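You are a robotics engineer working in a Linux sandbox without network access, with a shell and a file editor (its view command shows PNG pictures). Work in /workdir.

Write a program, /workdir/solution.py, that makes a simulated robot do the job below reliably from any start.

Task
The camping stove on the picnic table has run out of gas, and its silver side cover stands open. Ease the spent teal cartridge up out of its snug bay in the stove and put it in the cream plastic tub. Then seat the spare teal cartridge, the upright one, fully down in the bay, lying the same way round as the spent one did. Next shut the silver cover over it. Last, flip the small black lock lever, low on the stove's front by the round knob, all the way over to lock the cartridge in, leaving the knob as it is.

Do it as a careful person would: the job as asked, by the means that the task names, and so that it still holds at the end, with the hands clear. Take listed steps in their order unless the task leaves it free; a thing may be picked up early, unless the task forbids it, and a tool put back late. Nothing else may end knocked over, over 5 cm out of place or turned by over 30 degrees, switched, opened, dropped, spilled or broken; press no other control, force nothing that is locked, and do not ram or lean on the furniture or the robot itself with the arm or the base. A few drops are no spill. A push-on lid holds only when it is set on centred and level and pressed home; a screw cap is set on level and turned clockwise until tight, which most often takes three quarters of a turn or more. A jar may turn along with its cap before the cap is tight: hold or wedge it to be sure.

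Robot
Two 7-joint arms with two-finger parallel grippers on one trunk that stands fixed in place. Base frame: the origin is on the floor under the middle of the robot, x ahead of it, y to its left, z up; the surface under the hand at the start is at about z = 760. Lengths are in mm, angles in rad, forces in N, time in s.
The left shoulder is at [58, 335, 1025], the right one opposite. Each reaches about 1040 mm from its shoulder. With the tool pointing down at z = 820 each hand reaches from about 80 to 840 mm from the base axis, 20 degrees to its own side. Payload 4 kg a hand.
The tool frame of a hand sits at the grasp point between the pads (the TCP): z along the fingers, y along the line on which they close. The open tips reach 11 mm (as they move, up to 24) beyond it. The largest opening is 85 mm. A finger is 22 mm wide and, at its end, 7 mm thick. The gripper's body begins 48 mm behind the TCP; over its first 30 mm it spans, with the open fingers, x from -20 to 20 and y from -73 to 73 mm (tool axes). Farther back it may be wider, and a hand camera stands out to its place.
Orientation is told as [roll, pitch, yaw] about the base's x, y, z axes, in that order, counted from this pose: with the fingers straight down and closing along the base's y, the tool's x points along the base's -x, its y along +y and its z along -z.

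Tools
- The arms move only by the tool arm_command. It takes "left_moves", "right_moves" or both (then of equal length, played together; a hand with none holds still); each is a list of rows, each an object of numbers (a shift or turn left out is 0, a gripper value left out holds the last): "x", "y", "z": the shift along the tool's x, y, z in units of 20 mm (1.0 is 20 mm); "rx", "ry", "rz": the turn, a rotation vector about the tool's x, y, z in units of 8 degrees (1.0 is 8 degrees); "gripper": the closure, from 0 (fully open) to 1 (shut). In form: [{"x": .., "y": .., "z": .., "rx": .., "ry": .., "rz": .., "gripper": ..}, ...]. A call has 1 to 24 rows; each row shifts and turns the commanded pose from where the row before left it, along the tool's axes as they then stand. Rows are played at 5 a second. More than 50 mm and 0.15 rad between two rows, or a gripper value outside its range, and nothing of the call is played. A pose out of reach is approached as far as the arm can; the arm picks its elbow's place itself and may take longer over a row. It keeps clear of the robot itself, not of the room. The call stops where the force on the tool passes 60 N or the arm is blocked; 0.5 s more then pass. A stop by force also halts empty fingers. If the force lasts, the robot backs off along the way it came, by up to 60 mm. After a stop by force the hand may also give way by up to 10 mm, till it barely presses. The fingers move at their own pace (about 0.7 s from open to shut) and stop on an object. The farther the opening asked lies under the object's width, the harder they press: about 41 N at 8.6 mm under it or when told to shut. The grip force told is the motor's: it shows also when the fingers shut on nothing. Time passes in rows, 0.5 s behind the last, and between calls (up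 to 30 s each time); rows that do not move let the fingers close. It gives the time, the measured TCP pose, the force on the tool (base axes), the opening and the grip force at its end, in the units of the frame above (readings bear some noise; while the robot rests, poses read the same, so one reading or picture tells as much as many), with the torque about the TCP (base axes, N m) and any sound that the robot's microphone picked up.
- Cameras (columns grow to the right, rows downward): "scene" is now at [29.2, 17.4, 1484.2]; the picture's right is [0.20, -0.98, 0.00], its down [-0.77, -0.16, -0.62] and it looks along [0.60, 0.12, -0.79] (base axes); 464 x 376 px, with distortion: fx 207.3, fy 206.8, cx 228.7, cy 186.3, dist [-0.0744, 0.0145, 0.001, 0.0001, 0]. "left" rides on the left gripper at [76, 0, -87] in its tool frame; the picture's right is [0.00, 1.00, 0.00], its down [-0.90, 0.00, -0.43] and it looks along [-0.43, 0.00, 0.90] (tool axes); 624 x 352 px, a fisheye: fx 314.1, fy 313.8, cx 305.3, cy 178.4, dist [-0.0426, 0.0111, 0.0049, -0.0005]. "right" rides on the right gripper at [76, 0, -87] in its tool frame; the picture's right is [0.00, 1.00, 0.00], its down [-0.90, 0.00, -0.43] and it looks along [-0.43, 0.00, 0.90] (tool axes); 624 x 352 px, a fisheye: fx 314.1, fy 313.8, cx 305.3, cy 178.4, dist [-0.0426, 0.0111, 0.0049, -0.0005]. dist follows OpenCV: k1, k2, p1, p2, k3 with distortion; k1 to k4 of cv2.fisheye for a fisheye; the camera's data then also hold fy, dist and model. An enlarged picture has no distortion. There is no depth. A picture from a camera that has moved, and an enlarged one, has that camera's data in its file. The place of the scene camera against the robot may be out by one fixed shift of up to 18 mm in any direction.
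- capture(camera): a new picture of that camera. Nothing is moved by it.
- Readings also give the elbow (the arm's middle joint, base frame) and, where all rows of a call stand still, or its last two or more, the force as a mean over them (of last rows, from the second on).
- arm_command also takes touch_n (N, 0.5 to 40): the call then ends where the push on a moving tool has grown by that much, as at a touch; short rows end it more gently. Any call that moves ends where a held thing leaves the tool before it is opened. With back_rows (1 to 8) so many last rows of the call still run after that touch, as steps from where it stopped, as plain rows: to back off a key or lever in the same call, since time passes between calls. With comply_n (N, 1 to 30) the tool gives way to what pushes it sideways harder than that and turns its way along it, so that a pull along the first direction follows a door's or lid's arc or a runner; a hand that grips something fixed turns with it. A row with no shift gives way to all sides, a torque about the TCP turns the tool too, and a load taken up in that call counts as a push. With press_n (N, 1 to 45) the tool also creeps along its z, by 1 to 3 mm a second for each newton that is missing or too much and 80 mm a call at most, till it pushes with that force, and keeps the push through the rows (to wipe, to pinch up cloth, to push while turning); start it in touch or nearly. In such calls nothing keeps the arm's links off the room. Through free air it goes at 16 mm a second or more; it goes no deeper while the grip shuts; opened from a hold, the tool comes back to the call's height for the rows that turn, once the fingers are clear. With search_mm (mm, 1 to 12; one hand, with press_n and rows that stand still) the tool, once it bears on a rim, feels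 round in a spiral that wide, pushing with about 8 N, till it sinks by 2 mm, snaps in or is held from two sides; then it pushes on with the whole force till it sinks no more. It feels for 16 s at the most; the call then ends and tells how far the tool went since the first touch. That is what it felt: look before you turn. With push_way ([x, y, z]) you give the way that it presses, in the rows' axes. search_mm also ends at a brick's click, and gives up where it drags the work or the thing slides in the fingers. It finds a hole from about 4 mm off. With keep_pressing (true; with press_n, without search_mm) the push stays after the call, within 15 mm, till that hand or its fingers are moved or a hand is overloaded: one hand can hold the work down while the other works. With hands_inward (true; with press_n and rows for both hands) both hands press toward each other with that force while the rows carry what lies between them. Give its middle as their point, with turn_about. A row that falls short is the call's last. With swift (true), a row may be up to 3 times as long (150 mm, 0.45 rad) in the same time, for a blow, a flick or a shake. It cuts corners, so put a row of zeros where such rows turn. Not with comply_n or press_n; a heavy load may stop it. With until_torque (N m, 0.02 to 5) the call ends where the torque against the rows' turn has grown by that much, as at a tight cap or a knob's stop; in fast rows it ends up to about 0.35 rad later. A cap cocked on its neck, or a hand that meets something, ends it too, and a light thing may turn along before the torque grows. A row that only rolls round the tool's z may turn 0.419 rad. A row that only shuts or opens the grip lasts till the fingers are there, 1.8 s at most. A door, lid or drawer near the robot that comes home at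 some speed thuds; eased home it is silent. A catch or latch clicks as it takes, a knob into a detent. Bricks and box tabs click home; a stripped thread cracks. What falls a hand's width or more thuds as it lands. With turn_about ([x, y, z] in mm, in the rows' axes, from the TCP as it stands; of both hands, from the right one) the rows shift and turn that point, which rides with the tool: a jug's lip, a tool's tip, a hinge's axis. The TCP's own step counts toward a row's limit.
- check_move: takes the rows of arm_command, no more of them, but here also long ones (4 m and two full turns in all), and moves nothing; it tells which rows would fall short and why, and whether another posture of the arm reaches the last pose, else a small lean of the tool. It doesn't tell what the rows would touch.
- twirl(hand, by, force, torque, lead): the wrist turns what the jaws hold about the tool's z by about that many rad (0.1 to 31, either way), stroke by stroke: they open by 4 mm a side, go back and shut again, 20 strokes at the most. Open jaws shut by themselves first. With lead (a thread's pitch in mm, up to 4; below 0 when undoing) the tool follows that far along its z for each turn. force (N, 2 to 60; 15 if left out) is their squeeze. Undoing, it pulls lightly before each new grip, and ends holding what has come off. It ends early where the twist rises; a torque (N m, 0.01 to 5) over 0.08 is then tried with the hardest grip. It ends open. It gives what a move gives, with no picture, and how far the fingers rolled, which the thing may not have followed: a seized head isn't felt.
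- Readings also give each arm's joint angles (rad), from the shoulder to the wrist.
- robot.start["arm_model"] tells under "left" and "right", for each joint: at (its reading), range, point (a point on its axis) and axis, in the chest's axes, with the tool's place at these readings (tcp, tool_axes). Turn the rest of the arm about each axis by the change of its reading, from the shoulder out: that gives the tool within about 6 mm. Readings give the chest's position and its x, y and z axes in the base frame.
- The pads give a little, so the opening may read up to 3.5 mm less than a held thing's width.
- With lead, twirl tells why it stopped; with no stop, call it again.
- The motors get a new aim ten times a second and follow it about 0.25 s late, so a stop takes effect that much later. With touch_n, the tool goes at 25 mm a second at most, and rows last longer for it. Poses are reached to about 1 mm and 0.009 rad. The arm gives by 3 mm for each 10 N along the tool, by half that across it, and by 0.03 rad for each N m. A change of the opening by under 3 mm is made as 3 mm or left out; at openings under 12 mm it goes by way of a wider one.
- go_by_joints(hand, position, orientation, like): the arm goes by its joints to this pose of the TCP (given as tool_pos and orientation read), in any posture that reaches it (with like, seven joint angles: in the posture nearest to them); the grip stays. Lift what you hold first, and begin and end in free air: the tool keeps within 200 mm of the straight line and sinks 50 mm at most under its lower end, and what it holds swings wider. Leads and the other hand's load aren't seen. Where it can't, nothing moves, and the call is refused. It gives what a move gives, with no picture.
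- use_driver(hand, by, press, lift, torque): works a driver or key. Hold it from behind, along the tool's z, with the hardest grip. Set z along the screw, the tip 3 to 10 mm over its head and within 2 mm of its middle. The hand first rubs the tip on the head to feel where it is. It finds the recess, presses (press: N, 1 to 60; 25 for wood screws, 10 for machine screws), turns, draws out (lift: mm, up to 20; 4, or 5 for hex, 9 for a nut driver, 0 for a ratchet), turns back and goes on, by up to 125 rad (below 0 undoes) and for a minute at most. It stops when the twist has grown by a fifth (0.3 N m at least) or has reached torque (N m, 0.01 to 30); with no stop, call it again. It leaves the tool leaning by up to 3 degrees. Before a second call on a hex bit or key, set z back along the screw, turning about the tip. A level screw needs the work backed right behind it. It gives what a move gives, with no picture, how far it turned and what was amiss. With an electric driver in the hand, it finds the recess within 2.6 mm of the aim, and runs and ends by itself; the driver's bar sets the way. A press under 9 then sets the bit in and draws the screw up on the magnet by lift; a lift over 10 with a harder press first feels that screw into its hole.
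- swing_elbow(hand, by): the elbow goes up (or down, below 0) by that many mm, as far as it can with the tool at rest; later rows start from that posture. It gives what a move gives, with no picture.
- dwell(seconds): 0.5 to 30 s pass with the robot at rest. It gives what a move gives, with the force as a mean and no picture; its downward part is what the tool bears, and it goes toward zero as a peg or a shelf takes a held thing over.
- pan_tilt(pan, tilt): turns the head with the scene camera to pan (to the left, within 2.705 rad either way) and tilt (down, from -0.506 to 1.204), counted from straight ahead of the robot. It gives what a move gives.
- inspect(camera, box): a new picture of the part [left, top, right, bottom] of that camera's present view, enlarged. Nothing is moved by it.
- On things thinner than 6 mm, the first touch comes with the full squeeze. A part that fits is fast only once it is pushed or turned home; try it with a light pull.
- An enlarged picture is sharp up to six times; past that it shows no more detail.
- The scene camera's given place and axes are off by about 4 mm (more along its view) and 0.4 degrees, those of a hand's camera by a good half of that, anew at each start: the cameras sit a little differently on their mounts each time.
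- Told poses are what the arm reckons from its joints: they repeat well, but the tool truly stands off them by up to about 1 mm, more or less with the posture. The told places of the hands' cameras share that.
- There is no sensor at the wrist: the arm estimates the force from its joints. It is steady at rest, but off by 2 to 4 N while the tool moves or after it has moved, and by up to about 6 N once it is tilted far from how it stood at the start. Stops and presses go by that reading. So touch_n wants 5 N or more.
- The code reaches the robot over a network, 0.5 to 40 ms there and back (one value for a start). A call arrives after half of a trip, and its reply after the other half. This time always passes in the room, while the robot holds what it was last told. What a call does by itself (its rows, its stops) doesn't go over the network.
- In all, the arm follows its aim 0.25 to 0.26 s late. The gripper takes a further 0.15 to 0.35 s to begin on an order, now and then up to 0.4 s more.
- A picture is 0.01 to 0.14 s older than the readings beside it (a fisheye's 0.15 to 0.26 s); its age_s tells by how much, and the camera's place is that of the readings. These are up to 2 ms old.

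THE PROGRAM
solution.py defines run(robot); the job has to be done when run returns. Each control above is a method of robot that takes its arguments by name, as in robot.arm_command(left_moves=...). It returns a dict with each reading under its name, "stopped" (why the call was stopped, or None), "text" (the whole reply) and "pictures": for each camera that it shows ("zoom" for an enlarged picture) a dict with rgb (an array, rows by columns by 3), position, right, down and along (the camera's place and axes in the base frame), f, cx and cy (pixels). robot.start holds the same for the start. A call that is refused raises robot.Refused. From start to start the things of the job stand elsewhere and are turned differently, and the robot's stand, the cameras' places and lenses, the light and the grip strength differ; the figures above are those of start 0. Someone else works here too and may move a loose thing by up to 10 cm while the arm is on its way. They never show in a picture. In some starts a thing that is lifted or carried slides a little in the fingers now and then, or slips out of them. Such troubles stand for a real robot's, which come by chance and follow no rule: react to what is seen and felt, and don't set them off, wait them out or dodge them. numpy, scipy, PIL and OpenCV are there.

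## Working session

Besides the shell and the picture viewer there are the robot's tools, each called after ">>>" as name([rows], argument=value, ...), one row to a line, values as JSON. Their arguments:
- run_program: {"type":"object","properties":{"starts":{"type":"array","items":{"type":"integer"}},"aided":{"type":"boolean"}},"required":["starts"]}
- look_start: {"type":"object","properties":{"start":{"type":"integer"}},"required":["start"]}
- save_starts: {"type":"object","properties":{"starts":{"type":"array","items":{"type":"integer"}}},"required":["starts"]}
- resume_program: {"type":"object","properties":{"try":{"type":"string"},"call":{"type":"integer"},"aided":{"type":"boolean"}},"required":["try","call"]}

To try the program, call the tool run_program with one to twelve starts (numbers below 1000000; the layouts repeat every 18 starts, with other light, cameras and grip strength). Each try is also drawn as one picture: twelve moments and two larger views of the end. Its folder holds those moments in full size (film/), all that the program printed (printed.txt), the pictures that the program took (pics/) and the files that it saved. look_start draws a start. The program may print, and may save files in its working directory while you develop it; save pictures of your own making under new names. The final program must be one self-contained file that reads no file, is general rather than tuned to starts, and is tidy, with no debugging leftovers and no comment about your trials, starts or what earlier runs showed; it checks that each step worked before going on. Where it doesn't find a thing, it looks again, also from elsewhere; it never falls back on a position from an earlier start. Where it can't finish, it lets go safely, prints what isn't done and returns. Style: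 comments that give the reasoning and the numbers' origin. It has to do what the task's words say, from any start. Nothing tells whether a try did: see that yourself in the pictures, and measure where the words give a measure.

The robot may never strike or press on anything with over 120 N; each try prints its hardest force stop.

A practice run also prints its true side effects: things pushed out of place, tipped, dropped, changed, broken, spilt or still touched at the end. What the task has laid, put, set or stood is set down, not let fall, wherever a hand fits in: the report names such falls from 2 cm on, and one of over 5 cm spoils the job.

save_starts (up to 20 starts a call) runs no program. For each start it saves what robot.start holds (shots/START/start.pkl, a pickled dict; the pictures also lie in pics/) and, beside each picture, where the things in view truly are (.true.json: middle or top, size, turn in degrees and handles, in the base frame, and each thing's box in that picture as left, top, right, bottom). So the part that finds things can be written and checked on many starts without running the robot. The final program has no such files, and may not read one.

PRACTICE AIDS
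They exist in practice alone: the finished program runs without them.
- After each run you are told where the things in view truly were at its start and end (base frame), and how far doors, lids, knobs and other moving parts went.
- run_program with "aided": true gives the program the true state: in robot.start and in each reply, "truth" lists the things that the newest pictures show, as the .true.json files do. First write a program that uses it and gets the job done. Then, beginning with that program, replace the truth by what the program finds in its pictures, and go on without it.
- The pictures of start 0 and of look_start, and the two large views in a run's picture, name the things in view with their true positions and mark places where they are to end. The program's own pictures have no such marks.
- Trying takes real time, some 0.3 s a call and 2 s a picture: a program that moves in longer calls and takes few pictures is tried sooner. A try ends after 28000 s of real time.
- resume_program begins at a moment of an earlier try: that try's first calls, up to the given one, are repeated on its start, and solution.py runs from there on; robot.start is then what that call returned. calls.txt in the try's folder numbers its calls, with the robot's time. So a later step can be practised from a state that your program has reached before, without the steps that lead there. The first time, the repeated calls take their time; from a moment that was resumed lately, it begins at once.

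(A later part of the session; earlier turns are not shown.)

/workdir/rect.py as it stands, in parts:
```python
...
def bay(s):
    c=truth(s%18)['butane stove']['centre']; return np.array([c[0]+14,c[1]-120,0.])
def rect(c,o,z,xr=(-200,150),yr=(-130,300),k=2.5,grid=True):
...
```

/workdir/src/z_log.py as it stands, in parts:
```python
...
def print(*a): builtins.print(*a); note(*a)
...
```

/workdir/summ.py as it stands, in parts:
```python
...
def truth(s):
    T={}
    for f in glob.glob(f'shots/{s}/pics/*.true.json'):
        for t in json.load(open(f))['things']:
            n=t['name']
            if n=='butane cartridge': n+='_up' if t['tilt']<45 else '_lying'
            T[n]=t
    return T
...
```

```bash
cd /workdir && cat proto4.py proto5.py
```

```text
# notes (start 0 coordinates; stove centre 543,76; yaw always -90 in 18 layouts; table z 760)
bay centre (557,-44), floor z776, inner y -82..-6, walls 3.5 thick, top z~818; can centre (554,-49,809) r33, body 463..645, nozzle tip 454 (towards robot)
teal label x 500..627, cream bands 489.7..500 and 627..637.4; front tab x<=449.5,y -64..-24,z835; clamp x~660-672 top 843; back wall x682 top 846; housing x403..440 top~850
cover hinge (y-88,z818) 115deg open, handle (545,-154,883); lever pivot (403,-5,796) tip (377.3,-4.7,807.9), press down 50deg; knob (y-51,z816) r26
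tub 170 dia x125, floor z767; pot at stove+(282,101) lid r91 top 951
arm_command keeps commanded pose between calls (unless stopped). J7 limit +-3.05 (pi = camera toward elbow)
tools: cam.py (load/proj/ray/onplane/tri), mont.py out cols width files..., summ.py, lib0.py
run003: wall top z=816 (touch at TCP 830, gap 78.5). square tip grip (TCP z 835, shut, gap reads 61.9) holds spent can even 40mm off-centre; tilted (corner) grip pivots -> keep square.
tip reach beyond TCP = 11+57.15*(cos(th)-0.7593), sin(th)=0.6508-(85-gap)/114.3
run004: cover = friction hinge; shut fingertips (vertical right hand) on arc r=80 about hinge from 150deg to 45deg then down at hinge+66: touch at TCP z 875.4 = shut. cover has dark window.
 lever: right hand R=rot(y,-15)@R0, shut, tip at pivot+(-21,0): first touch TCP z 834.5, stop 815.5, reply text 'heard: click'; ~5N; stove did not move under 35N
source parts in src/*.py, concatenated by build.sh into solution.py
run006 (start1): grip only 28N; tip grip 45mm off-centre pivoted and was lost -> tip grip only at COM. can weighs ~2.5N. stove is loose. go_by_joints(like) lands exactly in my posture.
 stop text on loss: 'the held thing left the tool'. DESIGN: right hand = tip grip at COM at bay; hand over to left (deep grip near nozzle) for tub / from spare.
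def things(reply):
    T={}
    for t in reply['truth']:
        n=t['name']
        if n=='butane cartridge': n+='_up' if t['tilt']<45 else '_lying'
        T.setdefault(n,[]).append(np.array(t.get('centre',[0,0,0])))
    return T
def run(robot):
    L,R=Arm(robot,'left'),Arm(robot,'right')
    T=things(robot.start)
    c=T['butane cartridge_lying'][0]
    far=[Block([250,-900,600],[2000,900,760])]
    n=np.array([-1.,0,0]); F0=tool_frame(-n,-UP)
    R.travel([(c+[15,5,170],F0),(c+26*UP,F0)],far); robot.capture(camera='right')
    for th,dy,dx in ((9,0,3),(6,0,3),(12,0,3),(9,-2,3),(9,1.5,3),(9,0,-15)):
        F=turn('x',-th)@F0
        S=things(robot.last)['butane stove'][0]
        c=things(robot.last)['butane cartridge_lying'][0]
        c=np.array([c[0],S[1]-125,809])
        t=33*math.sin(math.radians(th))-7*math.cos(math.radians(th))
        g=c+[dx,dy,0]+(t-tip_reach(69))*F[:,2]
        R.set_gap(69)
        R.move(g+[0,0,35],F); R.move(g+[0,0,15],speed=50); R.shift(-22*UP,speed=12,touch_n=10); z=R.position-g
        R.shift(1.0*UP); R.set_gap(0)
        out=f'th {th} dy {dy} dx {dx} touch {z} gap {R.gap} F {R.force}'
        g=R.position
        R.shift(40*UP,speed=25)
        out+=f' -> gap {R.gap}'
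        if R.gap>50:
            R.take(robot.dwell(seconds=3)); out+=f' later {R.gap}'
            if th==9 and dy==0: robot.capture(camera='right')
        if R.gap>50:
            R.move(g+[0,0,15],F,speed=30); R.move(g+[0,0,1],speed=20); R.set_gap(69)
        R.shift(25*UP)
        print(out)
def things(reply):
    T={}
    for t in reply['truth']:
        n=t['name']
        if n=='butane cartridge': n+='_up' if t['tilt']<45 else '_lying'
        T.setdefault(n,[]).append(np.array(t.get('centre',[0,0,0])))
    return T
def px(p,P):
    d=P-np.array(p['position']); z=d@np.array(p['along'])
    return np.array([p['cx']+p['f']*(d@np.array(p['right']))/z,p['cy']+p['f']*(d@np.array(p['down']))/z])
def run(robot):
    L,R=Arm(robot,'left'),Arm(robot,'right')
    far=[Block([250,-900,600],[2000,900,980]),Post([0,0],45,1600)]
    for A,s in ((L,1),(R,-1)):
        q=A.joints.copy()
        A.travel({y:[(np.array([330.,620*s,1150]),turn('z',y)@DOWNWARD)] for y in range(0,360,30)},far)
    r=robot.capture(camera='scene'); T=things(robot.start); T.update(things(r)); p=r['pictures']['scene']
    S=T['butane stove'][0]*[1,1,0]; o=S+[14,-120,0]
    tub=T['mixing tub'][0]; sp=T['butane cartridge_up'][0]
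    for P,h in ((tub,50),(sp,45),(S+[0,0,820],70)):
        u=px(p,P); robot.inspect(camera='scene',box=[int(max(0,u[0]-h)),int(max(0,u[1]-h)),int(u[0]+h),int(u[1]+h)])
    base=[Block([-140,-165,700],[140,165,810],S),Post(S+[0,45,0],100,855),Post(S+[282,101,0],122,951),Block([250,-900,600],[2000,900,760]),Block([-150,-420,850],[130,420,900]),Post([0,0],45,1600),Block([-140,-170,700],[-100,-75,851],S),Block([-110,-235,700],[140,-165,886],S),Post(tub,86,885)]
    F=tool_frame([1,0,0],-UP)
    R.travel({0:[(o+[-50,0,1010],DOWNWARD)]},base); robot.capture(camera='right')
    R.travel({0:[(o+[25,0,1010],F)]},base); robot.capture(camera='right')
    T40=turn('x',35)
    R.move(o+[25,0,850]+T40@[0,0,200],T40@F); robot.capture(camera='right')
    def poses(az):
        d=-UP*math.sin(math.radians(35))+heading(az)*math.cos(math.radians(35)); A=tool_frame(UP,d)
        g=sp*[1,1,0]+(760+108)*UP-10*d
        return [(g-120*d,A),(g,A)]
    az=L.travel({az:poses(az) for az in range(-105,106,15)},base+[R.body()],[Post(sp,33,951)])
    robot.capture(camera='left')
    L.move(poses(az)[1][0]-60*L.aim[1][:,2]); robot.capture(camera='left')
    print(az,L.joints,R.joints)
```

```bash
cd /workdir && cat obs.py t_find.py summ.py && ls runs && ls shots && wc -l proto*.py t_*.py
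```

```text
import pickle,glob,re,numpy as np
from PIL import Image, ImageDraw
def load(run):
    return [dict(pickle.load(open(f,'rb')),file=f) for f in sorted(glob.glob(run+'/obs_*.pkl'))]
def start_of(run): return int(re.search(r'start(\d+)',run).group(1))
RUNS=['runs/013_start9']+[f'runs/014_start{s}' for s in (8,13,20,21,22,23)]
def sheet(ims,cols,w,out='v/a.png',labels=None):
    ims=[Image.fromarray(np.ascontiguousarray(i)) for i in ims]
    ims=[i.resize((w,int(i.height*w/i.width)),Image.LANCZOS) for i in ims]
    h=max(i.height for i in ims); W=Image.new('RGB',(w*cols,h*((len(ims)+cols-1)//cols)))
    for k,i in enumerate(ims):
        if labels: ImageDraw.Draw(i).text((3,3),str(labels[k]),fill=(255,255,0))
        W.paste(i,(w*(k%cols),h*(k//cols)))
    W.save(out)
exec(''.join(open(f'src/{n}.py').read() for n in ('a_base','b_kin','d_view','e_find')))
import obs,rect,sys,time
from summ import truth
np.set_printoptions(precision=1,suppress=True,linewidth=180)
def tm(f,*a):
    t=time.time(); r=f(*a); return r,time.time()-t
if __name__=='__main__':
  for r in obs.RUNS:
    s=obs.start_of(r); T=truth(s%18); o=rect.bay(s); V=[View(x['pic']) for x in obs.load(r)]
    tub=np.array(T['mixing tub']['centre']); sp=np.array(T['butane cartridge_up']['centre']); sc=np.array(T['butane cartridge_lying']['centre'])
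    print('==',s)
    (st,m),t=tm(find_stove,V[0],WORK_LOW,WORK_HIGH); (s2,m2),t2=tm(find_stove,V[3],st.at(BURNER)-30,st.at(BURNER)+30)
    print(' stove',st.pose-o,f'{m:.2f} {t:.1f}s zoom',s2.pose-o,f'{m2:.2f} {t2:.1f}s',end=' hand ')
    for v in V[4:7]:
        (s3,m3),t=tm(find_stove,v,s2.at(BURNER)-120,s2.at(BURNER)+120); print(s3.pose-o,f'{m3:.2f}',end=' ')
    (tb,m),t=tm(find_tub,V[0],WORK_LOW,WORK_HIGH); tb2,m2=find_tub(V[1],tb-40,tb+40); p=find_pot(V[0])
    print('\n tub',(tb-tub)[:2],f'{m:.2f} {t:.1f}s',(tb2-tub)[:2],f'{m2:.2f}','pot',None if p is None else p-o-[268,221,0],end=' cans')
    for k in (0,2,3,5,7,8):
        for place,blob in teal_patches(V[k]):
            (c,m),t=tm(can_of_blob,V[k],blob)
            ref=min((sp,sc),key=lambda q:np.linalg.norm(q-c.middle))
            if k==0 or m>0.5: print(f'\n   v{k}','sp' if ref is sp else 'sc',c.middle-ref,np.round(c.axis*100),f'{m:.2f} {t:.1f}s',end='')
    print()
import pickle,json,glob,sys
def truth(s):
    T={}
    for f in glob.glob(f'shots/{s}/pics/*.true.json'):
        for t in json.load(open(f))['things']:
            n=t['name']
            if n=='butane cartridge': n+='_up' if t['tilt']<45 else '_lying'
            T[n]=t
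    return T
if __name__=='__main__':
  for s in map(int,sys.argv[1:]):
    d=pickle.load(open(f'shots/{s}/start.pkl','rb'))
    T=truth(s)
    print('---',s,d['left_tool_pos'],d['right_tool_pos'],d['chest position'],d['head pan, tilt'], d['left_orientation'], d['right_orientation'])
    for n,t in sorted(T.items()):
        print('   ',n,{k:v for k,v in t.items() if k not in('name','box','moves')})
002_start0
003_start0
004_start0
005_start1
006_start1
007_start1
008_start1
009_start0
009_start2
009_start3
009_start4
009_start5
009_start6
010_start1
010_start4
010_start5
011_start4
011_start5
012_start10
012_start11
012_start12
012_start13
012_start14
012_start15
012_start16
012_start17
012_start18
012_start7
012_start8
012_start9
013_start9
014_start13
014_start20
014_start21
014_start22
014_start23
014_start8
0
1
10
11
12
13
14
15
16
17
2
3
4
5
6
7
8
9
   76 proto1.py
  100 proto2.py
   30 proto3.py
   35 proto4.py
   35 proto5.py
   23 t_find.py
   33 t_ho.py
   30 t_kin.py
  362 total
```

View /workdir/start0/pics/000_scene.png

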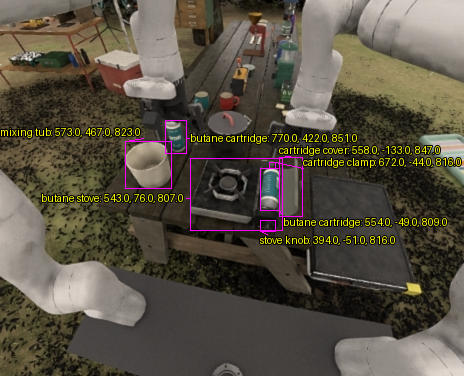

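```bash
cd /workdir && cat proto2.py t_ho.py rect.py; /usr/bin/env python3 summ.py 0 | cut -c1-260
```

```text
def things(reply):
    T={}
    for t in reply['truth']:
        n=t['name']
        if n=='butane cartridge': n+='_up' if t['tilt']<45 else '_lying'
        T.setdefault(n,[]).append(np.array(t.get('centre',[0,0,0])))
    return T
def can_balls(base,axis): return np.array([list(base+axis*s)+[36] for s in (30,60,95,130,160)])
def body(arm):
    c,r=arm.chain.balls(arm.joints[None],NO_LOAD); return Balls(c[0,4:],r[4:])
def deep(base,n,side,al=45,s=133,d0=6):
    d=-n*math.sin(math.radians(al))+side*math.cos(math.radians(al))
    return base+s*n-d0*d,tool_frame(n,d)
def about(n,deg,v): return Rotation.from_rotvec(n*np.radians(deg)).apply(v)
def run(robot):
    L,R=Arm(robot,'left'),Arm(robot,'right')
    def lost(a):
        if a.gap<50:
            robot.capture(camera='scene'); robot.dwell(seconds=2); robot.capture(camera='scene'); robot.capture(camera=a.side); raise NotDone('lost')
    try: job(robot,L,R,lost)
    except NotDone as e: print('NOTDONE',e)
def job(robot,L,R,lost):
    cap=lambda c: robot.capture(camera=c)
    T=things(robot.start)
    c=T['butane cartridge_lying'][0]; S=T['butane stove'][0]*[1,1,0]
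    base=[Block([-140,-165,700],[140,165,816],S),Post(S+[0,45,0],100,855),Post(S+[282,101,0],122,951),Block([250,-900,600],[2000,900,760]),Block([-150,-420,850],[130,420,900]),Post([0,0],45,1600),Block([-140,-170,700],[-100,-75,851],S),Block([-110,-235,700],[140,-165,886],S)]
    far=base[2:6]
    L.travel([(np.array([330.,640,1150]),turn('z',110)@DOWNWARD)],far)
    T=things(cap('scene')); tub=T['mixing tub'][0]; sp=T['butane cartridge_up'][0]
    n=np.array([-1.,0,0]); F=tool_frame(-n,-UP)
    R.move(c+[40,5,150],DOWNWARD); cap('right')
    R.travel([(c+[-35,5,150],F),(c+26*UP,F)],far); cap('right')
    c=things(robot.last)['butane cartridge_lying'][0]
    g=c+[4,0,26]
    R.set_gap(78)
    R.move(g+[0,0,10],F); R.move(g,speed=20)
    R.set_gap(0)
    R.shift(30*UP,speed=25); lost(R)
    R.shift(55*UP,speed=60); lost(R); cap('right')
    b=c-91*n+85*UP
    obs=base+[Post(sp,33,951),Post(tub,86,885)]
    def poses(ph):
        p,A=deep(b,n,about(n,ph,-UP)); return [(p-70*A[:,2],A),(p,A)]
    ph,q=L.choose([(ph,poses(ph),-ph/300) for ph in range(0,61,15)],obs+[body(R)])
    print('phi',ph)
    L.swing_to(q,obs+[body(R)]); cap('left')
    b=things(robot.last)['butane cartridge_lying'][0]-91*n
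    P=poses(ph)
    L.move(*P[1],speed=60); L.set_gap(0)
    R.set_gap(80); R.shift(90*UP,speed=100); cap('left')
    R.travel([(np.array([450.,-480,1100]),turn('z',150)@DOWNWARD)],far)
    hb,hn=L.axes.T@(b-L.position),L.axes.T@n
    L.load=can_balls(hb,hn); lost(L)
    L.shift(70*UP,speed=100); lost(L)
    def holdpose(b,n,side):
        _,A=deep(b,n,side); return b-A@hb,A
    def tubposes(az): return [holdpose(tub*[1,1,0]+z*UP,UP,heading(az)) for z in(915,767)]
    load=L.load; L.load=NO_LOAD
    az,q=L.choose([(az,tubposes(az),0) for az in range(-150,151,15)],obs[:-1])
    L.load=load
    print('az',az)
    L.swing_to(q,obs); lost(L)
    cap('left'); cap('scene')
    tub=things(robot.last)['mixing tub'][0]
    P=tubposes(az)
    L.move(*P[0]); lost(L); L.move(P[1][0]+12*UP,speed=100); lost(L); L.shift(-22*UP,speed=15,touch_n=6)
    cap('left')
    L.set_gap(85); L.load=NO_LOAD
    L.shift(-70*L.axes[:,2],speed=80); cap('left'); L.shift(60*UP)
    cap('scene')
    def spare(): return max(things(robot.last)['butane cartridge_up'],key=lambda p:np.linalg.norm(p-tub))
    sp=spare()
    obs=base+[Post(tub,86,885),Post(tub,33,958)]
    def spposes(az):
        p,A=deep(sp*[1,1,0]+760*UP,UP,heading(az)); return [(p-80*A[:,2],A),(p,A)]
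    az,q=L.choose([(az,spposes(az),0) for az in range(-105,106,15)],obs)
    print(az)
    L.swing_to(q,obs+[Post(sp,33,951)])
    cap('left'); sp=spare()
    P=spposes(az)
    L.move(*P[0]); L.move(*P[1],speed=80); cap('left'); L.set_gap(0)
    hn=L.axes.T@UP; hb=L.axes.T@(sp*[1,1,0]+760*UP-L.position)
    L.shift(30*UP,speed=50); lost(L); L.shift(110*UP,speed=120); lost(L); cap('left')
    L.load=can_balls(hb,hn)
    b=c-91*n+[3,2,85]
    def poses(ph): return [holdpose(b+z*UP,n,about(n,ph,-UP)) for z in(40,0)]
    ph,q=L.choose([(ph,poses(ph),-ph/300) for ph in range(0,61,15)],obs)
    print('phi',ph)
    L.swing_to(q,obs); lost(L)
    L.move(*poses(ph)[1],speed=80); lost(L); cap('left')
    g=b+87*n+24*UP
    R.travel([(g+80*UP,F),(g,F),(g-85*UP,F)],far+[body(L)]); cap('right')
    g=things(robot.last)['butane cartridge_lying'][0]-4*n+24*UP
    R.move(g,F,speed=60); R.set_gap(0); lost(R)
    L.set_gap(85); L.load=NO_LOAD; L.shift(-70*L.axes[:,2],speed=80)
    L.travel([(np.array([400.,400,1150]),DOWNWARD)],obs+[body(R)])
    R.take(robot.last); lost(R); cap('right')
    R.move(c+[7,2,42],speed=50); lost(R); R.shift(-22*UP,speed=15,touch_n=7)
    R.set_gap(76); R.shift(40*UP); R.set_gap(0); R.shift(-25*UP,speed=15,touch_n=10)
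    R.move(c+[-35,5,150]); R.set_gap(85); cap('right')
exec(open('src/a_base.py').read()+open('src/b_kin.py').read()+open('src/c_arm.py').read())
import pickle,time
from summ import truth
np.set_printoptions(precision=2,suppress=True,linewidth=160)
class Balls:
    def __init__(s,c,r): s.c,s.r=c,r
    def distance(s,p): return (np.linalg.norm(p[...,None,:]-s.c,axis=-1)-s.r).min(-1)
class F: pass
for s in (0,2,3,8,9,13,14):
    rb=F(); rb.start=pickle.load(open(f'shots/{s}/start.pkl','rb')); T=truth(s)
    L,R=Arm(rb,'left'),Arm(rb,'right')
    S=np.array(T['butane stove']['centre']);S[2]=0
    tub=np.array(T['mixing tub']['centre']); sp=np.array(T['butane cartridge_up']['centre']); c=np.array(T['butane cartridge_lying']['centre'])
    obs=[Block([-140,-165,700],[140,165,816],S),Post(S+[0,45,0],100,855),Post(S+[282,101,0],122,951),Block([250,-900,600],[2000,900,760]),Block([-150,-420,850],[130,420,900]),Post([0,0],45,1600),Post(sp,33,951),Post(tub,86,885),Post(tub,33,958),Block([-140,-170,700],[-100,-75,851],S),Block([-110,-235,700],[140,-165,886],S)]
    print('start',s)
    for yaw in(0,30,60):
      for pitch in (0,):
        out=f' yaw {yaw:2d} p{pitch:2d}'
        n=turn('z',-yaw)@turn('y',pitch)@[-1,0,0]; dn=turn('z',-yaw)@turn('y',pitch)@[0,0,-1]
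        cc=c+(100+pitch)*UP
        q,m=R.rate([(cc-26*dn,tool_frame(-n,dn))],obs[:6])
        if not len(q): print(out,'right fails'); continue
        q=q[m.argmax()]; cen,r=R.chain.balls(q[None],NO_LOAD); out+=f' R{m.max():.1f} J7 {q[6]:.1f}'
        rb_=Balls(cen[0,4:],r[4:])
        for al in(30,45,60):
            out+=f' | a{al} '
            for ph in range(0,111,15):
                side=Rotation.from_rotvec(n*np.radians(ph)).apply(dn)
                d=-n*math.sin(math.radians(al))+side*math.cos(math.radians(al))
                A=tool_frame(n,d); p=cc+45*n-8*d
                q,m=L.rate([(p-60*d,A),(p,A)],obs+[rb_])
                out+='.' if not len(q) else str(int(max(0,m.max()+.1)*5))
        print(out)
import numpy as np, cv2, cam
from summ import truth
def bay(s):
    c=truth(s%18)['butane stove']['centre']; return np.array([c[0]+14,c[1]-120,0.])
def rect(c,o,z,xr=(-200,150),yr=(-130,300),k=2.5,grid=True):
    xs=np.arange(xr[1],xr[0],-1/k); ys=np.arange(yr[1],yr[0],-1/k)
    X,Y=np.meshgrid(xs,ys,indexing='ij')
    P=np.stack([X+o[0],Y+o[1],X*0+z],-1).reshape(-1,3)
    uv=cam.proj(c,P).reshape(*X.shape,2).astype(np.float32)
    im=cv2.remap(c['rgb'],uv[...,0],uv[...,1],cv2.INTER_CUBIC)
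    im=(255*(im/255.)**0.7).astype(np.uint8)
    if grid:
        for x in range(xr[0]//20*20,xr[1],20):
            r=int((xr[1]-x)*k); cv2.putText(im,str(x),(0,r+3),0,0.33,(255,255,0))
            for y in range(yr[0]//20*20,yr[1],20):
                cv2.circle(im,(int((yr[1]-y)*k),r),1,(255,0,0),-1)
        for y in range(yr[0]//20*20,yr[1],20): cv2.putText(im,str(y),(int((yr[1]-y)*k)-8,10),0,0.33,(255,255,0))
    return im
--- 0 [406.3, 215.6, 1147.1] [454.8, -69.9, 1093.1] [-0.1, -0.1, 1024.8] [0.202, 0.908] [-0.002, -0.002, 0.0] [0.0, -0.002, -0.002]
    butane cartridge_lying {'centre': [554.0, -49.0, 809.0], 'size': [66.0, 66.0, 182.0], 'yaw': -90.0, 'tilt': 90, 'foot_top_z': [771.0, 846.0]}
    butane cartridge_up {'centre': [770.0, 422.0, 851.0], 'size': [66.0, 66.0, 182.0], 'yaw': -70.0, 'tilt': 0, 'foot_top_z': [760.0, 942.0]}
    butane stove {'centre': [543.0, 76.0, 807.0], 'size': [330.0, 279.0, 95.0], 'yaw': -90.0, 'tilt': 0, 'foot_top_z': [760.0, 855.0]}
    cartridge clamp {'centre': [672.0, -44.0, 816.0], 'axis': [-1.0, 0.0, 0.0], 'now': 0.0, 'shut_open': [0.0, 43.0]}
    cartridge cover {'centre': [558.0, -133.0, 847.0], 'handles': [[545.0, -154.0, 883.0]], 'axis': [1.0, 0.0, 0.0], 'pivot': [545.0, -88.0, 818.0], 'now': 115.0, 'shut_open': [0.0, 115.0]}
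    cartridge lock lever {'centre': [389.0, -5.0, 802.0], 'handles': [[384.0, -5.0, 805.0]], 'axis': [0.0, -1.0, 0.0], 'pivot': [403.0, -5.0, 796.0], 'now': 0.0, 'shut_open': [0.0, 50.0]}
    mixing tub {'centre': [573.0, 467.0, 823.0], 'size': [170.0, 166.0, 125.0], 'yaw': 89.0, 'tilt': 0, 'foot_top_z': [760.0, 885.0]}
    stove knob {'centre': [394.0, -51.0, 816.0], 'handles': [[386.0, -51.0, 816.0]], 'axis': [-1.0, 0.0, 0.0], 'pivot': [403.0, -51.0, 816.0], 'now': 0.0, 'shut_open': [0.0, 160.0]}
```

```bash
cd /workdir && python3 - <<'E'
from summ import truth
import rect, numpy as np
for s in range(18):
    T=truth(s); o=rect.bay(s)
    print(s,o[:2],'tub',T['mixing tub']['centre'][:2],'spare',T['butane cartridge_up']['centre'][:2], 'd', int(np.linalg.norm(np.subtract(T['mixing tub']['centre'][:2],T['butane cartridge_up']['centre'][:2]))))
E
cat proto1.py | sed -n 40,76p
```

```text
0 [557. -44.] tub [573.0, 467.0] spare [770.0, 422.0] d 202
1 [ 507. -136.] tub [446.0, 455.0] spare [692.0, 353.0] d 266
2 [ 522. -186.] tub [553.0, 364.0] spare [748.0, 236.0] d 233
3 [ 457. -189.] tub [500.0, 493.0] spare [670.0, 304.0] d 254
4 [ 557. -122.] tub [543.0, 408.0] spare [749.0, 302.0] d 231
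5 [ 507. -117.] tub [492.0, 395.0] spare [712.0, 370.0] d 221
6 [ 507. -122.] tub [433.0, 353.0] spare [702.0, 325.0] d 270
7 [507. -48.] tub [458.0, 379.0] spare [720.0, 418.0] d 264
8 [457.  47.] tub [400.0, 588.0] spare [670.0, 513.0] d 280
9 [ 575. -186.] tub [625.0, 498.0] spare [767.0, 310.0] d 235
10 [457. -15.] tub [428.0, 510.0] spare [670.0, 451.0] d 249
11 [557. -43.] tub [585.0, 481.0] spare [770.0, 423.0] d 193
12 [507.   0.] tub [499.0, 527.0] spare [720.0, 466.0] d 229
13 [ 544. -136.] tub [542.0, 252.0] spare [741.0, 370.0] d 231
14 [507.  39.] tub [495.0, 592.0] spare [720.0, 505.0] d 241
15 [507. -70.] tub [484.0, 381.0] spare [720.0, 396.0] d 236
16 [557.  -8.] tub [549.0, 407.0] spare [744.0, 434.0] d 196
17 [507. -69.] tub [548.0, 490.0] spare [736.0, 369.0] d 223
    if L.gap<50: print('LOST'); return
    tub=things(robot.last)['mixing tub'][0]
    P=tubposes(az)
    L.move(*P[0]); L.move(P[1][0]+15*UP,speed=100); L.shift(-22*UP,speed=15,touch_n=5)
    L.capture()
    L.set_gap(85); L.load=NO_LOAD
    L.shift(-40*heading(az)+8*UP,speed=80); L.capture(); L.shift(130*UP)
    robot.capture(camera='scene')
    def spare(): return max(things(robot.last)['butane cartridge_up'],key=lambda p:np.linalg.norm(p-tub))
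    sp=spare()
    obs=base+[Post(tub,86,885),Post(P[1][0]+26*heading(az),33,958)]
    def spposes(az,al):
        d=heading(az)*math.cos(math.radians(al))-UP*math.sin(math.radians(al)); A=tool_frame(UP,d)
        back=18-(9-11*math.sin(math.radians(al)))/math.cos(math.radians(al))
        p=sp*[1,1,0]+(760+115)*UP-back*d
        return [(p-90*d,A),(p,A)]
    (az,al),q=L.choose([((az,al),spposes(az,al),al/100) for az in range(-100,101,10) for al in(20,30)],obs)
    print(az,al)
    L.swing_to(q,obs+[Post(sp,33,951)])
    L.capture(); sp=spare()
    P=spposes(az,al)
    L.move(*P[0]); L.move(*P[1],speed=80); L.capture(); L.set_gap(0)
    ax=L.axes.T@UP; bs=L.axes.T@(sp*[1,1,0]+760*UP-L.position)
    L.shift(30*UP,speed=50); L.capture(); L.shift(130*UP,speed=120)
    L.load=can_balls(bs,ax)
    if L.gap<50: print('LOST'); return
    A=turn('y',-al+6)@DOWNWARD
    p=c+[94,2,2]-A@bs
    load=L.load; L.load=NO_LOAD
    _,q=L.choose([(0,[(p+90*UP,A),(p+30*UP,A)],0)],base[2:]); L.load=load
    L.swing_to(q,obs)
    L.capture()
    if L.gap<50: print('LOST'); return
    L.move(p+45*UP,A,speed=80); L.capture(); L.move(p-4*UP,speed=20,touch_n=6)
    L.capture()
    L.set_gap(76); L.load=NO_LOAD
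    L.shift(80*UP); L.capture()
```

```bash
cd /workdir && ls runs/004_start0 runs/014_start8 | head -40; cat runs/004_start0/printed.txt | cut -c1-200 | head -40; cat runs/011_start4/printed.txt | cut -c1-200 | head -12; cat calib.py | head -60
```

```text
runs/004_start0:
calls.txt
film.png
printed.txt
solution.py

runs/014_start8:
calls.txt
film
film.png
log.txt
obs_004.pkl
obs_005.pkl
obs_006.pkl
obs_007.pkl
obs_010.pkl
obs_012.pkl
obs_014.pkl
obs_017.pkl
obs_019.pkl
pics
printed.txt
solution.py
t 1.5 r aim [ 545. -188.  978.] at [544.8, -188.3, 977.3] [0.0, 0.002, 0.002] F [-1.2, 0.4, -1.2] T [-0.03, -0.14, 0.04] gap 0.0 31.0 J [0.14, 0.53, -0.23, 1.38, 0.12, 1.24, 2.76] ez 1387.9 stop None 
t 2.8 r aim [ 545. -188.  887.] at [544.8, -187.6, 887.0] [-0.002, 0.0, 0.002] F [0.1, 0.1, 1.4] T [0.02, 0.0, 0.12] gap 0.0 31.1 J [0.16, 0.63, -0.2, 1.53, 0.14, 1.0, 2.74] ez 1365.9 stop None []
t 4.8 r aim [ 545.  -153.5  887.9] at [545.1, -153.0, 887.5] [-0.002, 0.0, 0.002] F [0.1, -0.3, 1.2] T [-0.05, -0.18, 0.01] gap 0.0 31.1 J [0.22, 0.65, -0.21, 1.49, 0.15, 1.02, 2.67] ez 1361.0 stop No
    TRUE {'name': 'cartridge cover', 'centre': [558.0, -125.0, 856.0], 'now': 101.7}
t 5.9 r aim [ 545.  -144.6  898.6] at [544.7, -144.7, 899.2] [-0.002, -0.002, 0.002] F [-0.6, -1.3, 0.0] T [0.18, -0.24, -0.02] gap 0.0 30.8 J [0.24, 0.64, -0.21, 1.46, 0.15, 1.05, 2.66] ez 1363.0 sto
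    TRUE {'name': 'cartridge cover', 'centre': [558.0, -121.0, 860.0], 'now': 96.3}
t 7.0 r aim [ 545.  -133.9  907.5] at [544.6, -133.5, 907.7] [-0.004, -0.002, 0.002] F [0.3, -0.7, -0.2] T [0.1, -0.03, -0.08] gap 0.0 31.0 J [0.26, 0.64, -0.22, 1.43, 0.15, 1.09, 2.64] ez 1362.9 stop
    TRUE {'name': 'cartridge cover', 'centre': [558.0, -116.0, 863.0], 'now': 89.0}
t 8.1 r aim [ 545.  -121.8  914.5] at [544.3, -121.5, 914.6] [-0.004, 0.0, 0.002] F [0.9, -0.3, -0.2] T [0.04, -0.03, -0.13] gap 0.0 30.9 J [0.28, 0.64, -0.22, 1.4, 0.15, 1.11, 2.62] ez 1362.9 stop No
    TRUE {'name': 'cartridge cover', 'centre': [558.0, -109.0, 867.0], 'now': 80.5}
t 9.2 r aim [ 545.  -108.7  919.3] at [544.9, -108.6, 919.0] [-0.004, 0.0, 0.002] F [-0.2, 0.1, 0.8] T [-0.19, -0.18, -0.02] gap 0.0 31.1 J [0.3, 0.65, -0.22, 1.37, 0.15, 1.13, 2.6] ez 1361.0 stop Non
    TRUE {'name': 'cartridge cover', 'centre': [558.0, -102.0, 869.0], 'now': 72.4}
t 10.3 r aim [545.  -95.  921.7] at [544.8, -94.3, 922.1] [-0.004, -0.002, 0.002] F [-1.0, 0.1, 0.2] T [-0.05, -0.38, -0.07] gap 0.0 31.4 J [0.33, 0.66, -0.22, 1.35, 0.15, 1.15, 2.58] ez 1358.0 stop N
    TRUE {'name': 'cartridge cover', 'centre': [558.0, -94.0, 871.0], 'now': 63.8}
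t 11.5 r aim [545.  -81.  921.7] at [544.1, -80.8, 922.0] [-0.004, -0.002, 0.002] F [-1.5, 0.4, 0.2] T [-0.06, -0.49, -0.02] gap 0.0 31.3 J [0.35, 0.67, -0.22, 1.32, 0.16, 1.16, 2.56] ez 1355.1 stop N
    TRUE {'name': 'cartridge cover', 'centre': [558.0, -86.0, 871.0], 'now': 55.5}
t 12.6 r aim [545.  -67.3 919.3] at [544.9, -66.6, 919.4] [-0.004, -0.002, 0.002] F [-1.0, -0.8, 0.0] T [0.11, -0.34, 0.06] gap 0.0 30.9 J [0.37, 0.69, -0.22, 1.3, 0.16, 1.17, 2.53] ez 1350.1 stop Non
    TRUE {'name': 'cartridge cover', 'centre': [558.0, -78.0, 870.0], 'now': 46.6}
t 13.7 r aim [545.  -54.2 914.5] at [544.5, -53.5, 914.1] [-0.004, -0.002, 0.002] F [-0.8, -0.9, 0.7] T [0.13, -0.3, -0.01] gap 0.0 31.4 J [0.41, 0.71, -0.2, 1.28, 0.15, 1.17, 2.52] ez 1345.0 stop Non
    TRUE {'name': 'cartridge cover', 'centre': [558.0, -69.0, 868.0], 'now': 37.0}
t 14.8 r aim [545.  -42.1 907.5] at [544.6, -41.7, 907.7] [-0.004, -0.002, 0.002] F [-1.0, 0.6, 1.3] T [-0.07, -0.33, -0.01] gap 0.0 31.3 J [0.43, 0.73, -0.2, 1.26, 0.15, 1.17, 2.5] ez 1340.0 stop Non
    TRUE {'name': 'cartridge cover', 'centre': [558.0, -62.0, 864.0], 'now': 28.2}
t 15.9 r aim [545.  -31.4 898.6] at [544.4, -31.4, 898.4] [-0.004, 0.0, 0.002] F [0.7, 0.9, 1.4] T [-0.07, -0.03, 0.14] gap 0.0 31.3 J [0.45, 0.75, -0.2, 1.25, 0.15, 1.16, 2.48] ez 1334.1 stop None []
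    TRUE {'name': 'cartridge cover', 'centre': [558.0, -55.0, 859.0], 'now': 18.7}
t 19.8 r aim [545. -22. 862.] at [544.5, -23.4, 875.4] [-0.002, -0.002, 0.002] F [1.9, 1.2, 2.9] T [0.21, 0.09, 0.05] gap 0.0 31.2 J [0.46, 0.78, -0.21, 1.26, 0.16, 1.11, 2.47] ez 1324.1 stop stopped 
    TRUE {'name': 'cartridge cover', 'centre': [558.0, -43.0, 846.0], 'now': -0.0}
t 20.8 r aim [544.5 -23.4 935.4] at [544.8, -25.5, 934.2] [-0.002, -0.002, 0.002] F [-0.6, 0.3, -0.1] T [-0.03, -0.1, 0.02] gap 0.0 31.2 J [0.45, 0.73, -0.22, 1.18, 0.16, 1.25, 2.48] ez 1341.2 stop No
    TRUE {'name': 'cartridge cover', 'centre': [558.0, -43.0, 846.0], 'now': -0.0}
t 22.6 r aim [463. -25. 996.] at [463.9, -26.6, 994.3] [-0.004, 0.0, 0.002] F [-1.3, -0.3, -0.4] T [0.1, -0.19, 0.03] gap 0.0 30.7 J [0.48, 0.52, -0.26, 1.34, 0.14, 1.29, 2.39] ez 1390.0 stop None []
t 23.8 r aim [375.8  -4.  934.2] at [377.0, -5.7, 934.0] [0.007, -0.26, -0.005] F [0.1, 0.0, 0.3] T [0.1, 0.04, -0.02] gap 0.0 31.4 J [0.86, 0.36, -0.1, 1.84, 0.34, 0.81, 1.97] ez 1419.0 stop None []
t 24.9 r aim [375.8  -4.  854.2] at [376.3, -5.0, 853.4] [0.007, -0.258, -0.004] F [1.2, 0.6, 1.6] T [-0.02, 0.05, 0.12] gap 0.0 31.1 J [0.89, 0.5, -0.06, 1.95, 0.44, 0.58, 1.84] ez 1393.8 stop None [
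t 26.6 r aim [375.8  -4.  850.7] at [375.4, -5.2, 850.5] [0.007, -0.258, -0.004] F [1.7, 0.9, 0.6] T [0.05, 0.13, 0.03] gap 0.0 31.0 J [0.9, 0.5, -0.06, 1.96, 0.44, 0.57, 1.84] ez 1392.9 stop None []
    TRUE {'name': 'cartridge lock lever', 'centre': [389.0, -5.0, 802.0], 'now': 0.1}
    TRUE {'name': 'cartridge clamp', 'centre': [672.0, -44.0, 816.0], 'now': 0.1}
t 27.5 r aim [375.8  -4.  847.2] at [375.5, -4.7, 847.1] [0.007, -0.258, -0.004] F [1.7, 1.5, 1.5] T [-0.13, 0.15, 0.1] gap 0.0 30.9 J [0.9, 0.51, -0.05, 1.96, 0.44, 0.56, 1.83] ez 1392.0 stop None []
    TRUE {'name': 'cartridge lock lever', 'centre': [389.0, -5.0, 802.0], 'now': 0.1}
    TRUE {'name': 'cartridge clamp', 'centre': [672.0, -44.0, 816.0], 'now': 0.1}
t 28.4 r aim [375.8  -4.  843.7] at [375.7, -5.0, 843.6] [0.007, -0.258, -0.004] F [1.1, 1.4, 1.6] T [-0.19, 0.1, 0.08] gap 0.0 31.3 J [0.9, 0.52, -0.05, 1.96, 0.45, 0.55, 1.83] ez 1390.9 stop None []
    TRUE {'name': 'cartridge lock lever', 'centre': [389.0, -5.0, 802.0], 'now': 0.1}
    TRUE {'name': 'cartridge clamp', 'centre': [672.0, -44.0, 816.0], 'now': 0.1}
th 9 dy 0 dx 3 touch [ 1.4  -0.29  5.24] gap 62.7 F [-0.3  0.5  3. ] -> gap 62.7 later 62.7
th 6 dy 0 dx 3 touch [-0.5   0.28  2.16] gap 63.4 F [-0.4 -0.2  1.4] -> gap 63.4 later 63.4
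th 12 dy 0 dx 3 touch [ 0.7  -0.28  9.74] gap 60.1 F [ 0.7 -0.2  4.8] -> gap 0.0
th 9 dy -2 dx 3 touch [ 0.8  -0.09  5.44] gap 62.4 F [ 1.4 -0.4  2.5] -> gap 8.2
th 9 dy 1.5 dx 3 touch [-1.3   1.01  4.94] gap 62.7 F [-1.5  0.3  3.6] -> gap 62.7 later 62.7
th 9 dy 0 dx -15 touch [1.   1.41 4.64] gap 63.4 F [ 0.4 -1.4  4.2] -> gap 63.4 later 63.4
exec(open('src/a_base.py').read()+open('src/d_view.py').read())
import obs,rect,sys
np.set_printoptions(precision=1,suppress=True,linewidth=180)
P0=dict(bx=-22,by=162,oz=843,oo=70.6,oi=65.2,cz=836,co=33.8,ci=27,tz=834,t0=-118,t1=-106,tw=20,kz=843,k0=101,k1=119,kw=9,hy=-47,hz=818,wi=38,wo=41.5,wz=816.3,dy=51,dz=806,l0=18,l1=145,lr=33)
names=list(P0)
def seg(a,b,n): 
    p=np.linspace(a,b,n+1); return np.stack([p[:-1],p[1:]],1)
def poly(c,n): return np.vstack([seg(a,b,n) for a,b in zip(c,c[1:])])
def parts(v,eye=np.array([0,0,1100.])):
    p=type('P',(),dict(zip(names,v)))
    B=lambda z:np.array([p.bx,p.by,z])
    box=lambda x0,x1,w,z:np.array([[x0,-w,z],[x1,-w,z],[x1,w,z],[x0,w,z],[x0,-w,z]])
    return dict(oo=poly(polygon(B(p.oz),p.oo,8),3),oi=poly(polygon(B(p.oz),p.oi,8)[::-1],3),co=poly(polygon(B(p.cz),p.co,24),1),ci=poly(polygon(B(p.cz),p.ci,24)[::-1],1),
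      tab=poly(box(p.t0,p.t1,p.tw,p.tz),4),clamp=poly(box(p.k0,p.k1,p.kw,p.kz),3),hinge=seg([100,p.hy,p.hz],[-100,p.hy,p.hz],12),
      wi=seg([-100,p.wi,p.wz],[100,p.wi,p.wz],12),wo=seg([100,p.wo,p.wz],[-100,p.wo,p.wz],12),deck=seg([-100,p.dy,p.dz],[100,p.dy,p.dz],12),
      label=barrel(np.array([88-p.l0,-5,809]),np.array([-1.,0,0]),p.l1-p.l0,(p.lr,p.lr),eye))
D=[]
for r in obs.RUNS:
    O=obs.load(r); D.append((rect.bay(obs.start_of(r)),[View(o['pic'],np.zeros(3)) for o in O[4:7]]))
views=[]
for i,(o,V) in enumerate(D):
    for v in V: v.i=i; v.o=o; views.append(v)
n=len(names)
for j,v in enumerate(views): v.j=j
m0=n+6*len(D)
def outline(x,v):
    e=x[n+6*v.i:n+6*v.i+6]+x[m0+6*v.j:m0+6*v.j+6]
    m=np.vstack(list(parts(x[:n],v.eye-v.o).values()))+v.o
    return v.eye+(m-v.eye-e[:3]@v.axes)@Rotation.from_rotvec(np.radians(e[3:])@v.axes).as_matrix()
x0=np.array(list(P0.values())+[0.]*6*(len(D)+len(views))); x=x0.copy()
sp=np.array([8]*n+[2.3,2.3,2.3,.25,.25,.25]*len(D)+([.6]*3+[.1]*3+[.6]*3+[.1]*3+[1.5]*3+[.3]*3)*len(D))
sp[names.index('wz')]=0.05
for reach in (6,5,4,3,2,2,1.5,1.5):
    F=[[np.concatenate(z) for z in zip(v.snap('light',outline(x,v)[:-64],reach),v.snap('teal',outline(x,v)[-64:],reach))] for v in views]
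    for it in range(3):
        H=np.diag(1/sp**2); g=(x-x0)/sp**2
        for v,(px,left,w) in zip(views,F):
            def res(x):
                m,_,s=v.edges(outline(x,v)); return ((m-px)*left).sum(1)/s[:,0]
            idx=list(range(n))+list(range(n+6*v.i,n+6*v.i+6))+list(range(m0+6*v.j,m0+6*v.j+6))
            r=res(x); J=np.array([(res(x+np.eye(len(x))[i]*0.01)-r)/0.01 for i in idx]).T
            W=w**2/(1+(r/(reach/3))**2)/1.0**2
            H[np.ix_(idx,idx)]+=J.T@(W[:,None]*J); g[idx]+=J.T@(W*r)
        x=x-np.linalg.solve(H,g)
#.reshape(-1,18)*([1,1,1,10,10,10]*3),1))
print({k:round(float(a),1) for k,a in zip(names,x)}); print(np.round(x[n:m0].reshape(-1,6)*[1,1,1,10,10,10],1))
k=0
for nm,q in parts(x[:n]).items():
    sl=slice(k,k+len(q)); k+=len(q); row=[]
    for j in range(3):
        W=[];E=[]
        for o,V in D:
            v=V[j]; ol=outline(x,v)[sl]; px,left,w=v.snap('teal' if nm=='label' else 'light',ol,1.5); m,_,s=v.edges(ol)
            W+=list(w); E+=list(((m-px)*left).sum(1)/s[:,0])
        W=np.array(W);E=np.array(E); row.append(f'w{W.mean():.2f} b{np.average(E,weights=W+1e-9):5.2f} s{np.sqrt(np.average(E**2,weights=W+1e-9)):.2f}')
    print(nm.ljust(6),' | '.join(row))
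```

```bash
cd /workdir && tail -22 runs/004_start0/solution.py | cut -c1-200; grep -h "^t " runs/004_start0/printed.txt | tail -14 | cut -c1-105; grep -h lever runs/004_start0/printed.txt | tail -14 | awk '{print $NF}' | tr '\n' ' '
```

```text
    robot.capture(camera=h)
    for a in range(145,35,-10):
        b.go(h,tip(a,80),step=5); b.tr('cover')
    b.go(h,pv+[0,66,24+20],step=2,touch_n=8); b.tr('cover')
    b.by(h,[0,0,60]); b.tr('cover')
    b.go(h,lv+[60,-20,200])
    robot.capture(camera=h)
    R=rot('y',-15)@R0
    t=lv+[-21,1,35]
    b.go(h,t-24*R[:,2]+[0,0,80],R)
    robot.capture(camera=h)
    b.go(h,t-24*R[:,2],R)
    robot.capture(camera=h)
    for k in range(16):
        r=b.by(h,[0,0,-3.5],step=2,touch_n=25); b.tr('lever','clamp')
        if r['stopped'] or r['right_wrist_force'][2]>30: break
    robot.capture(camera=h)
    b.tr('stove','cover')
    b.by(h,[0,0,60]); b.tr('lever','cover','butane')
    b.by(h,[-30,0,50],grip=0)
    robot.capture(camera=h)
    robot.inspect(camera=h,box=[200,50,420,270])
t 30.2 r aim [375.8  -4.  836.7] at [375.7, -4.8, 836.3] [0.007, -0.258, -0.004] F [1.0, 1.4, 2.5] T [-0.
t 31.2 r aim [375.8  -4.  833.2] at [375.0, -4.8, 833.8] [0.007, -0.256, -0.003] F [-0.1, 1.8, 3.4] T [-0
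t 32.1 r aim [375.8  -4.  829.7] at [375.2, -5.1, 829.4] [0.007, -0.259, -0.003] F [1.0, 1.7, 1.9] T [-0.
t 33.0 r aim [375.8  -4.  826.2] at [375.0, -4.6, 826.2] [0.007, -0.259, -0.003] F [1.1, 1.6, 1.8] T [-0.
t 33.9 r aim [375.8  -4.  822.7] at [375.3, -5.4, 822.6] [0.005, -0.258, -0.004] F [0.9, 0.5, 1.1] T [-0.
t 34.8 r aim [375.8  -4.  819.2] at [375.4, -4.7, 820.8] [0.007, -0.258, -0.004] F [0.5, -0.1, 4.7] T [-0
t 35.8 r aim [375.8  -4.  815.7] at [375.3, -4.7, 817.0] [0.009, -0.262, -0.003] F [1.7, 0.2, 3.4] T [-0.
t 36.7 r aim [375.8  -4.  812.2] at [375.2, -4.7, 815.6] [0.009, -0.263, -0.005] F [-1.4, -0.9, 8.4] T [-
t 37.6 r aim [375.8  -4.  808.7] at [375.2, -4.7, 815.5] [0.008, -0.269, -0.007] F [-0.6, -1.8, 14.2] T [
t 38.5 r aim [375.8  -4.  805.2] at [375.1, -4.7, 815.3] [0.011, -0.274, -0.009] F [-2.1, -3.8, 22.3] T [
t 39.4 r aim [375.8  -4.  801.7] at [375.0, -4.7, 815.2] [0.01, -0.279, -0.009] F [-4.1, -5.3, 28.5] T [-
t 40.4 r aim [375.8  -4.  798.2] at [375.0, -4.7, 815.1] [0.012, -0.283, -0.011] F [-5.9, -6.7, 34.6] T [
t 41.3 r aim [375.   -4.7 875.1] at [375.7, -4.6, 858.2] [0.003, -0.262, -0.003] F [1.1, 0.1, 0.6] T [0.0
t 42.7 r aim [345.7  -4.6 908.2] at [346.4, -4.4, 908.0] [0.002, -0.26, -0.002] F [-0.1, 0.9, -0.6] T [-0
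0.1} 0.1} 3.1} 14.0} 21.6} 30.2} 33.1} 43.8} 50.0} 50.0} 50.0} 50.0} 50.0} 50.0} 
```

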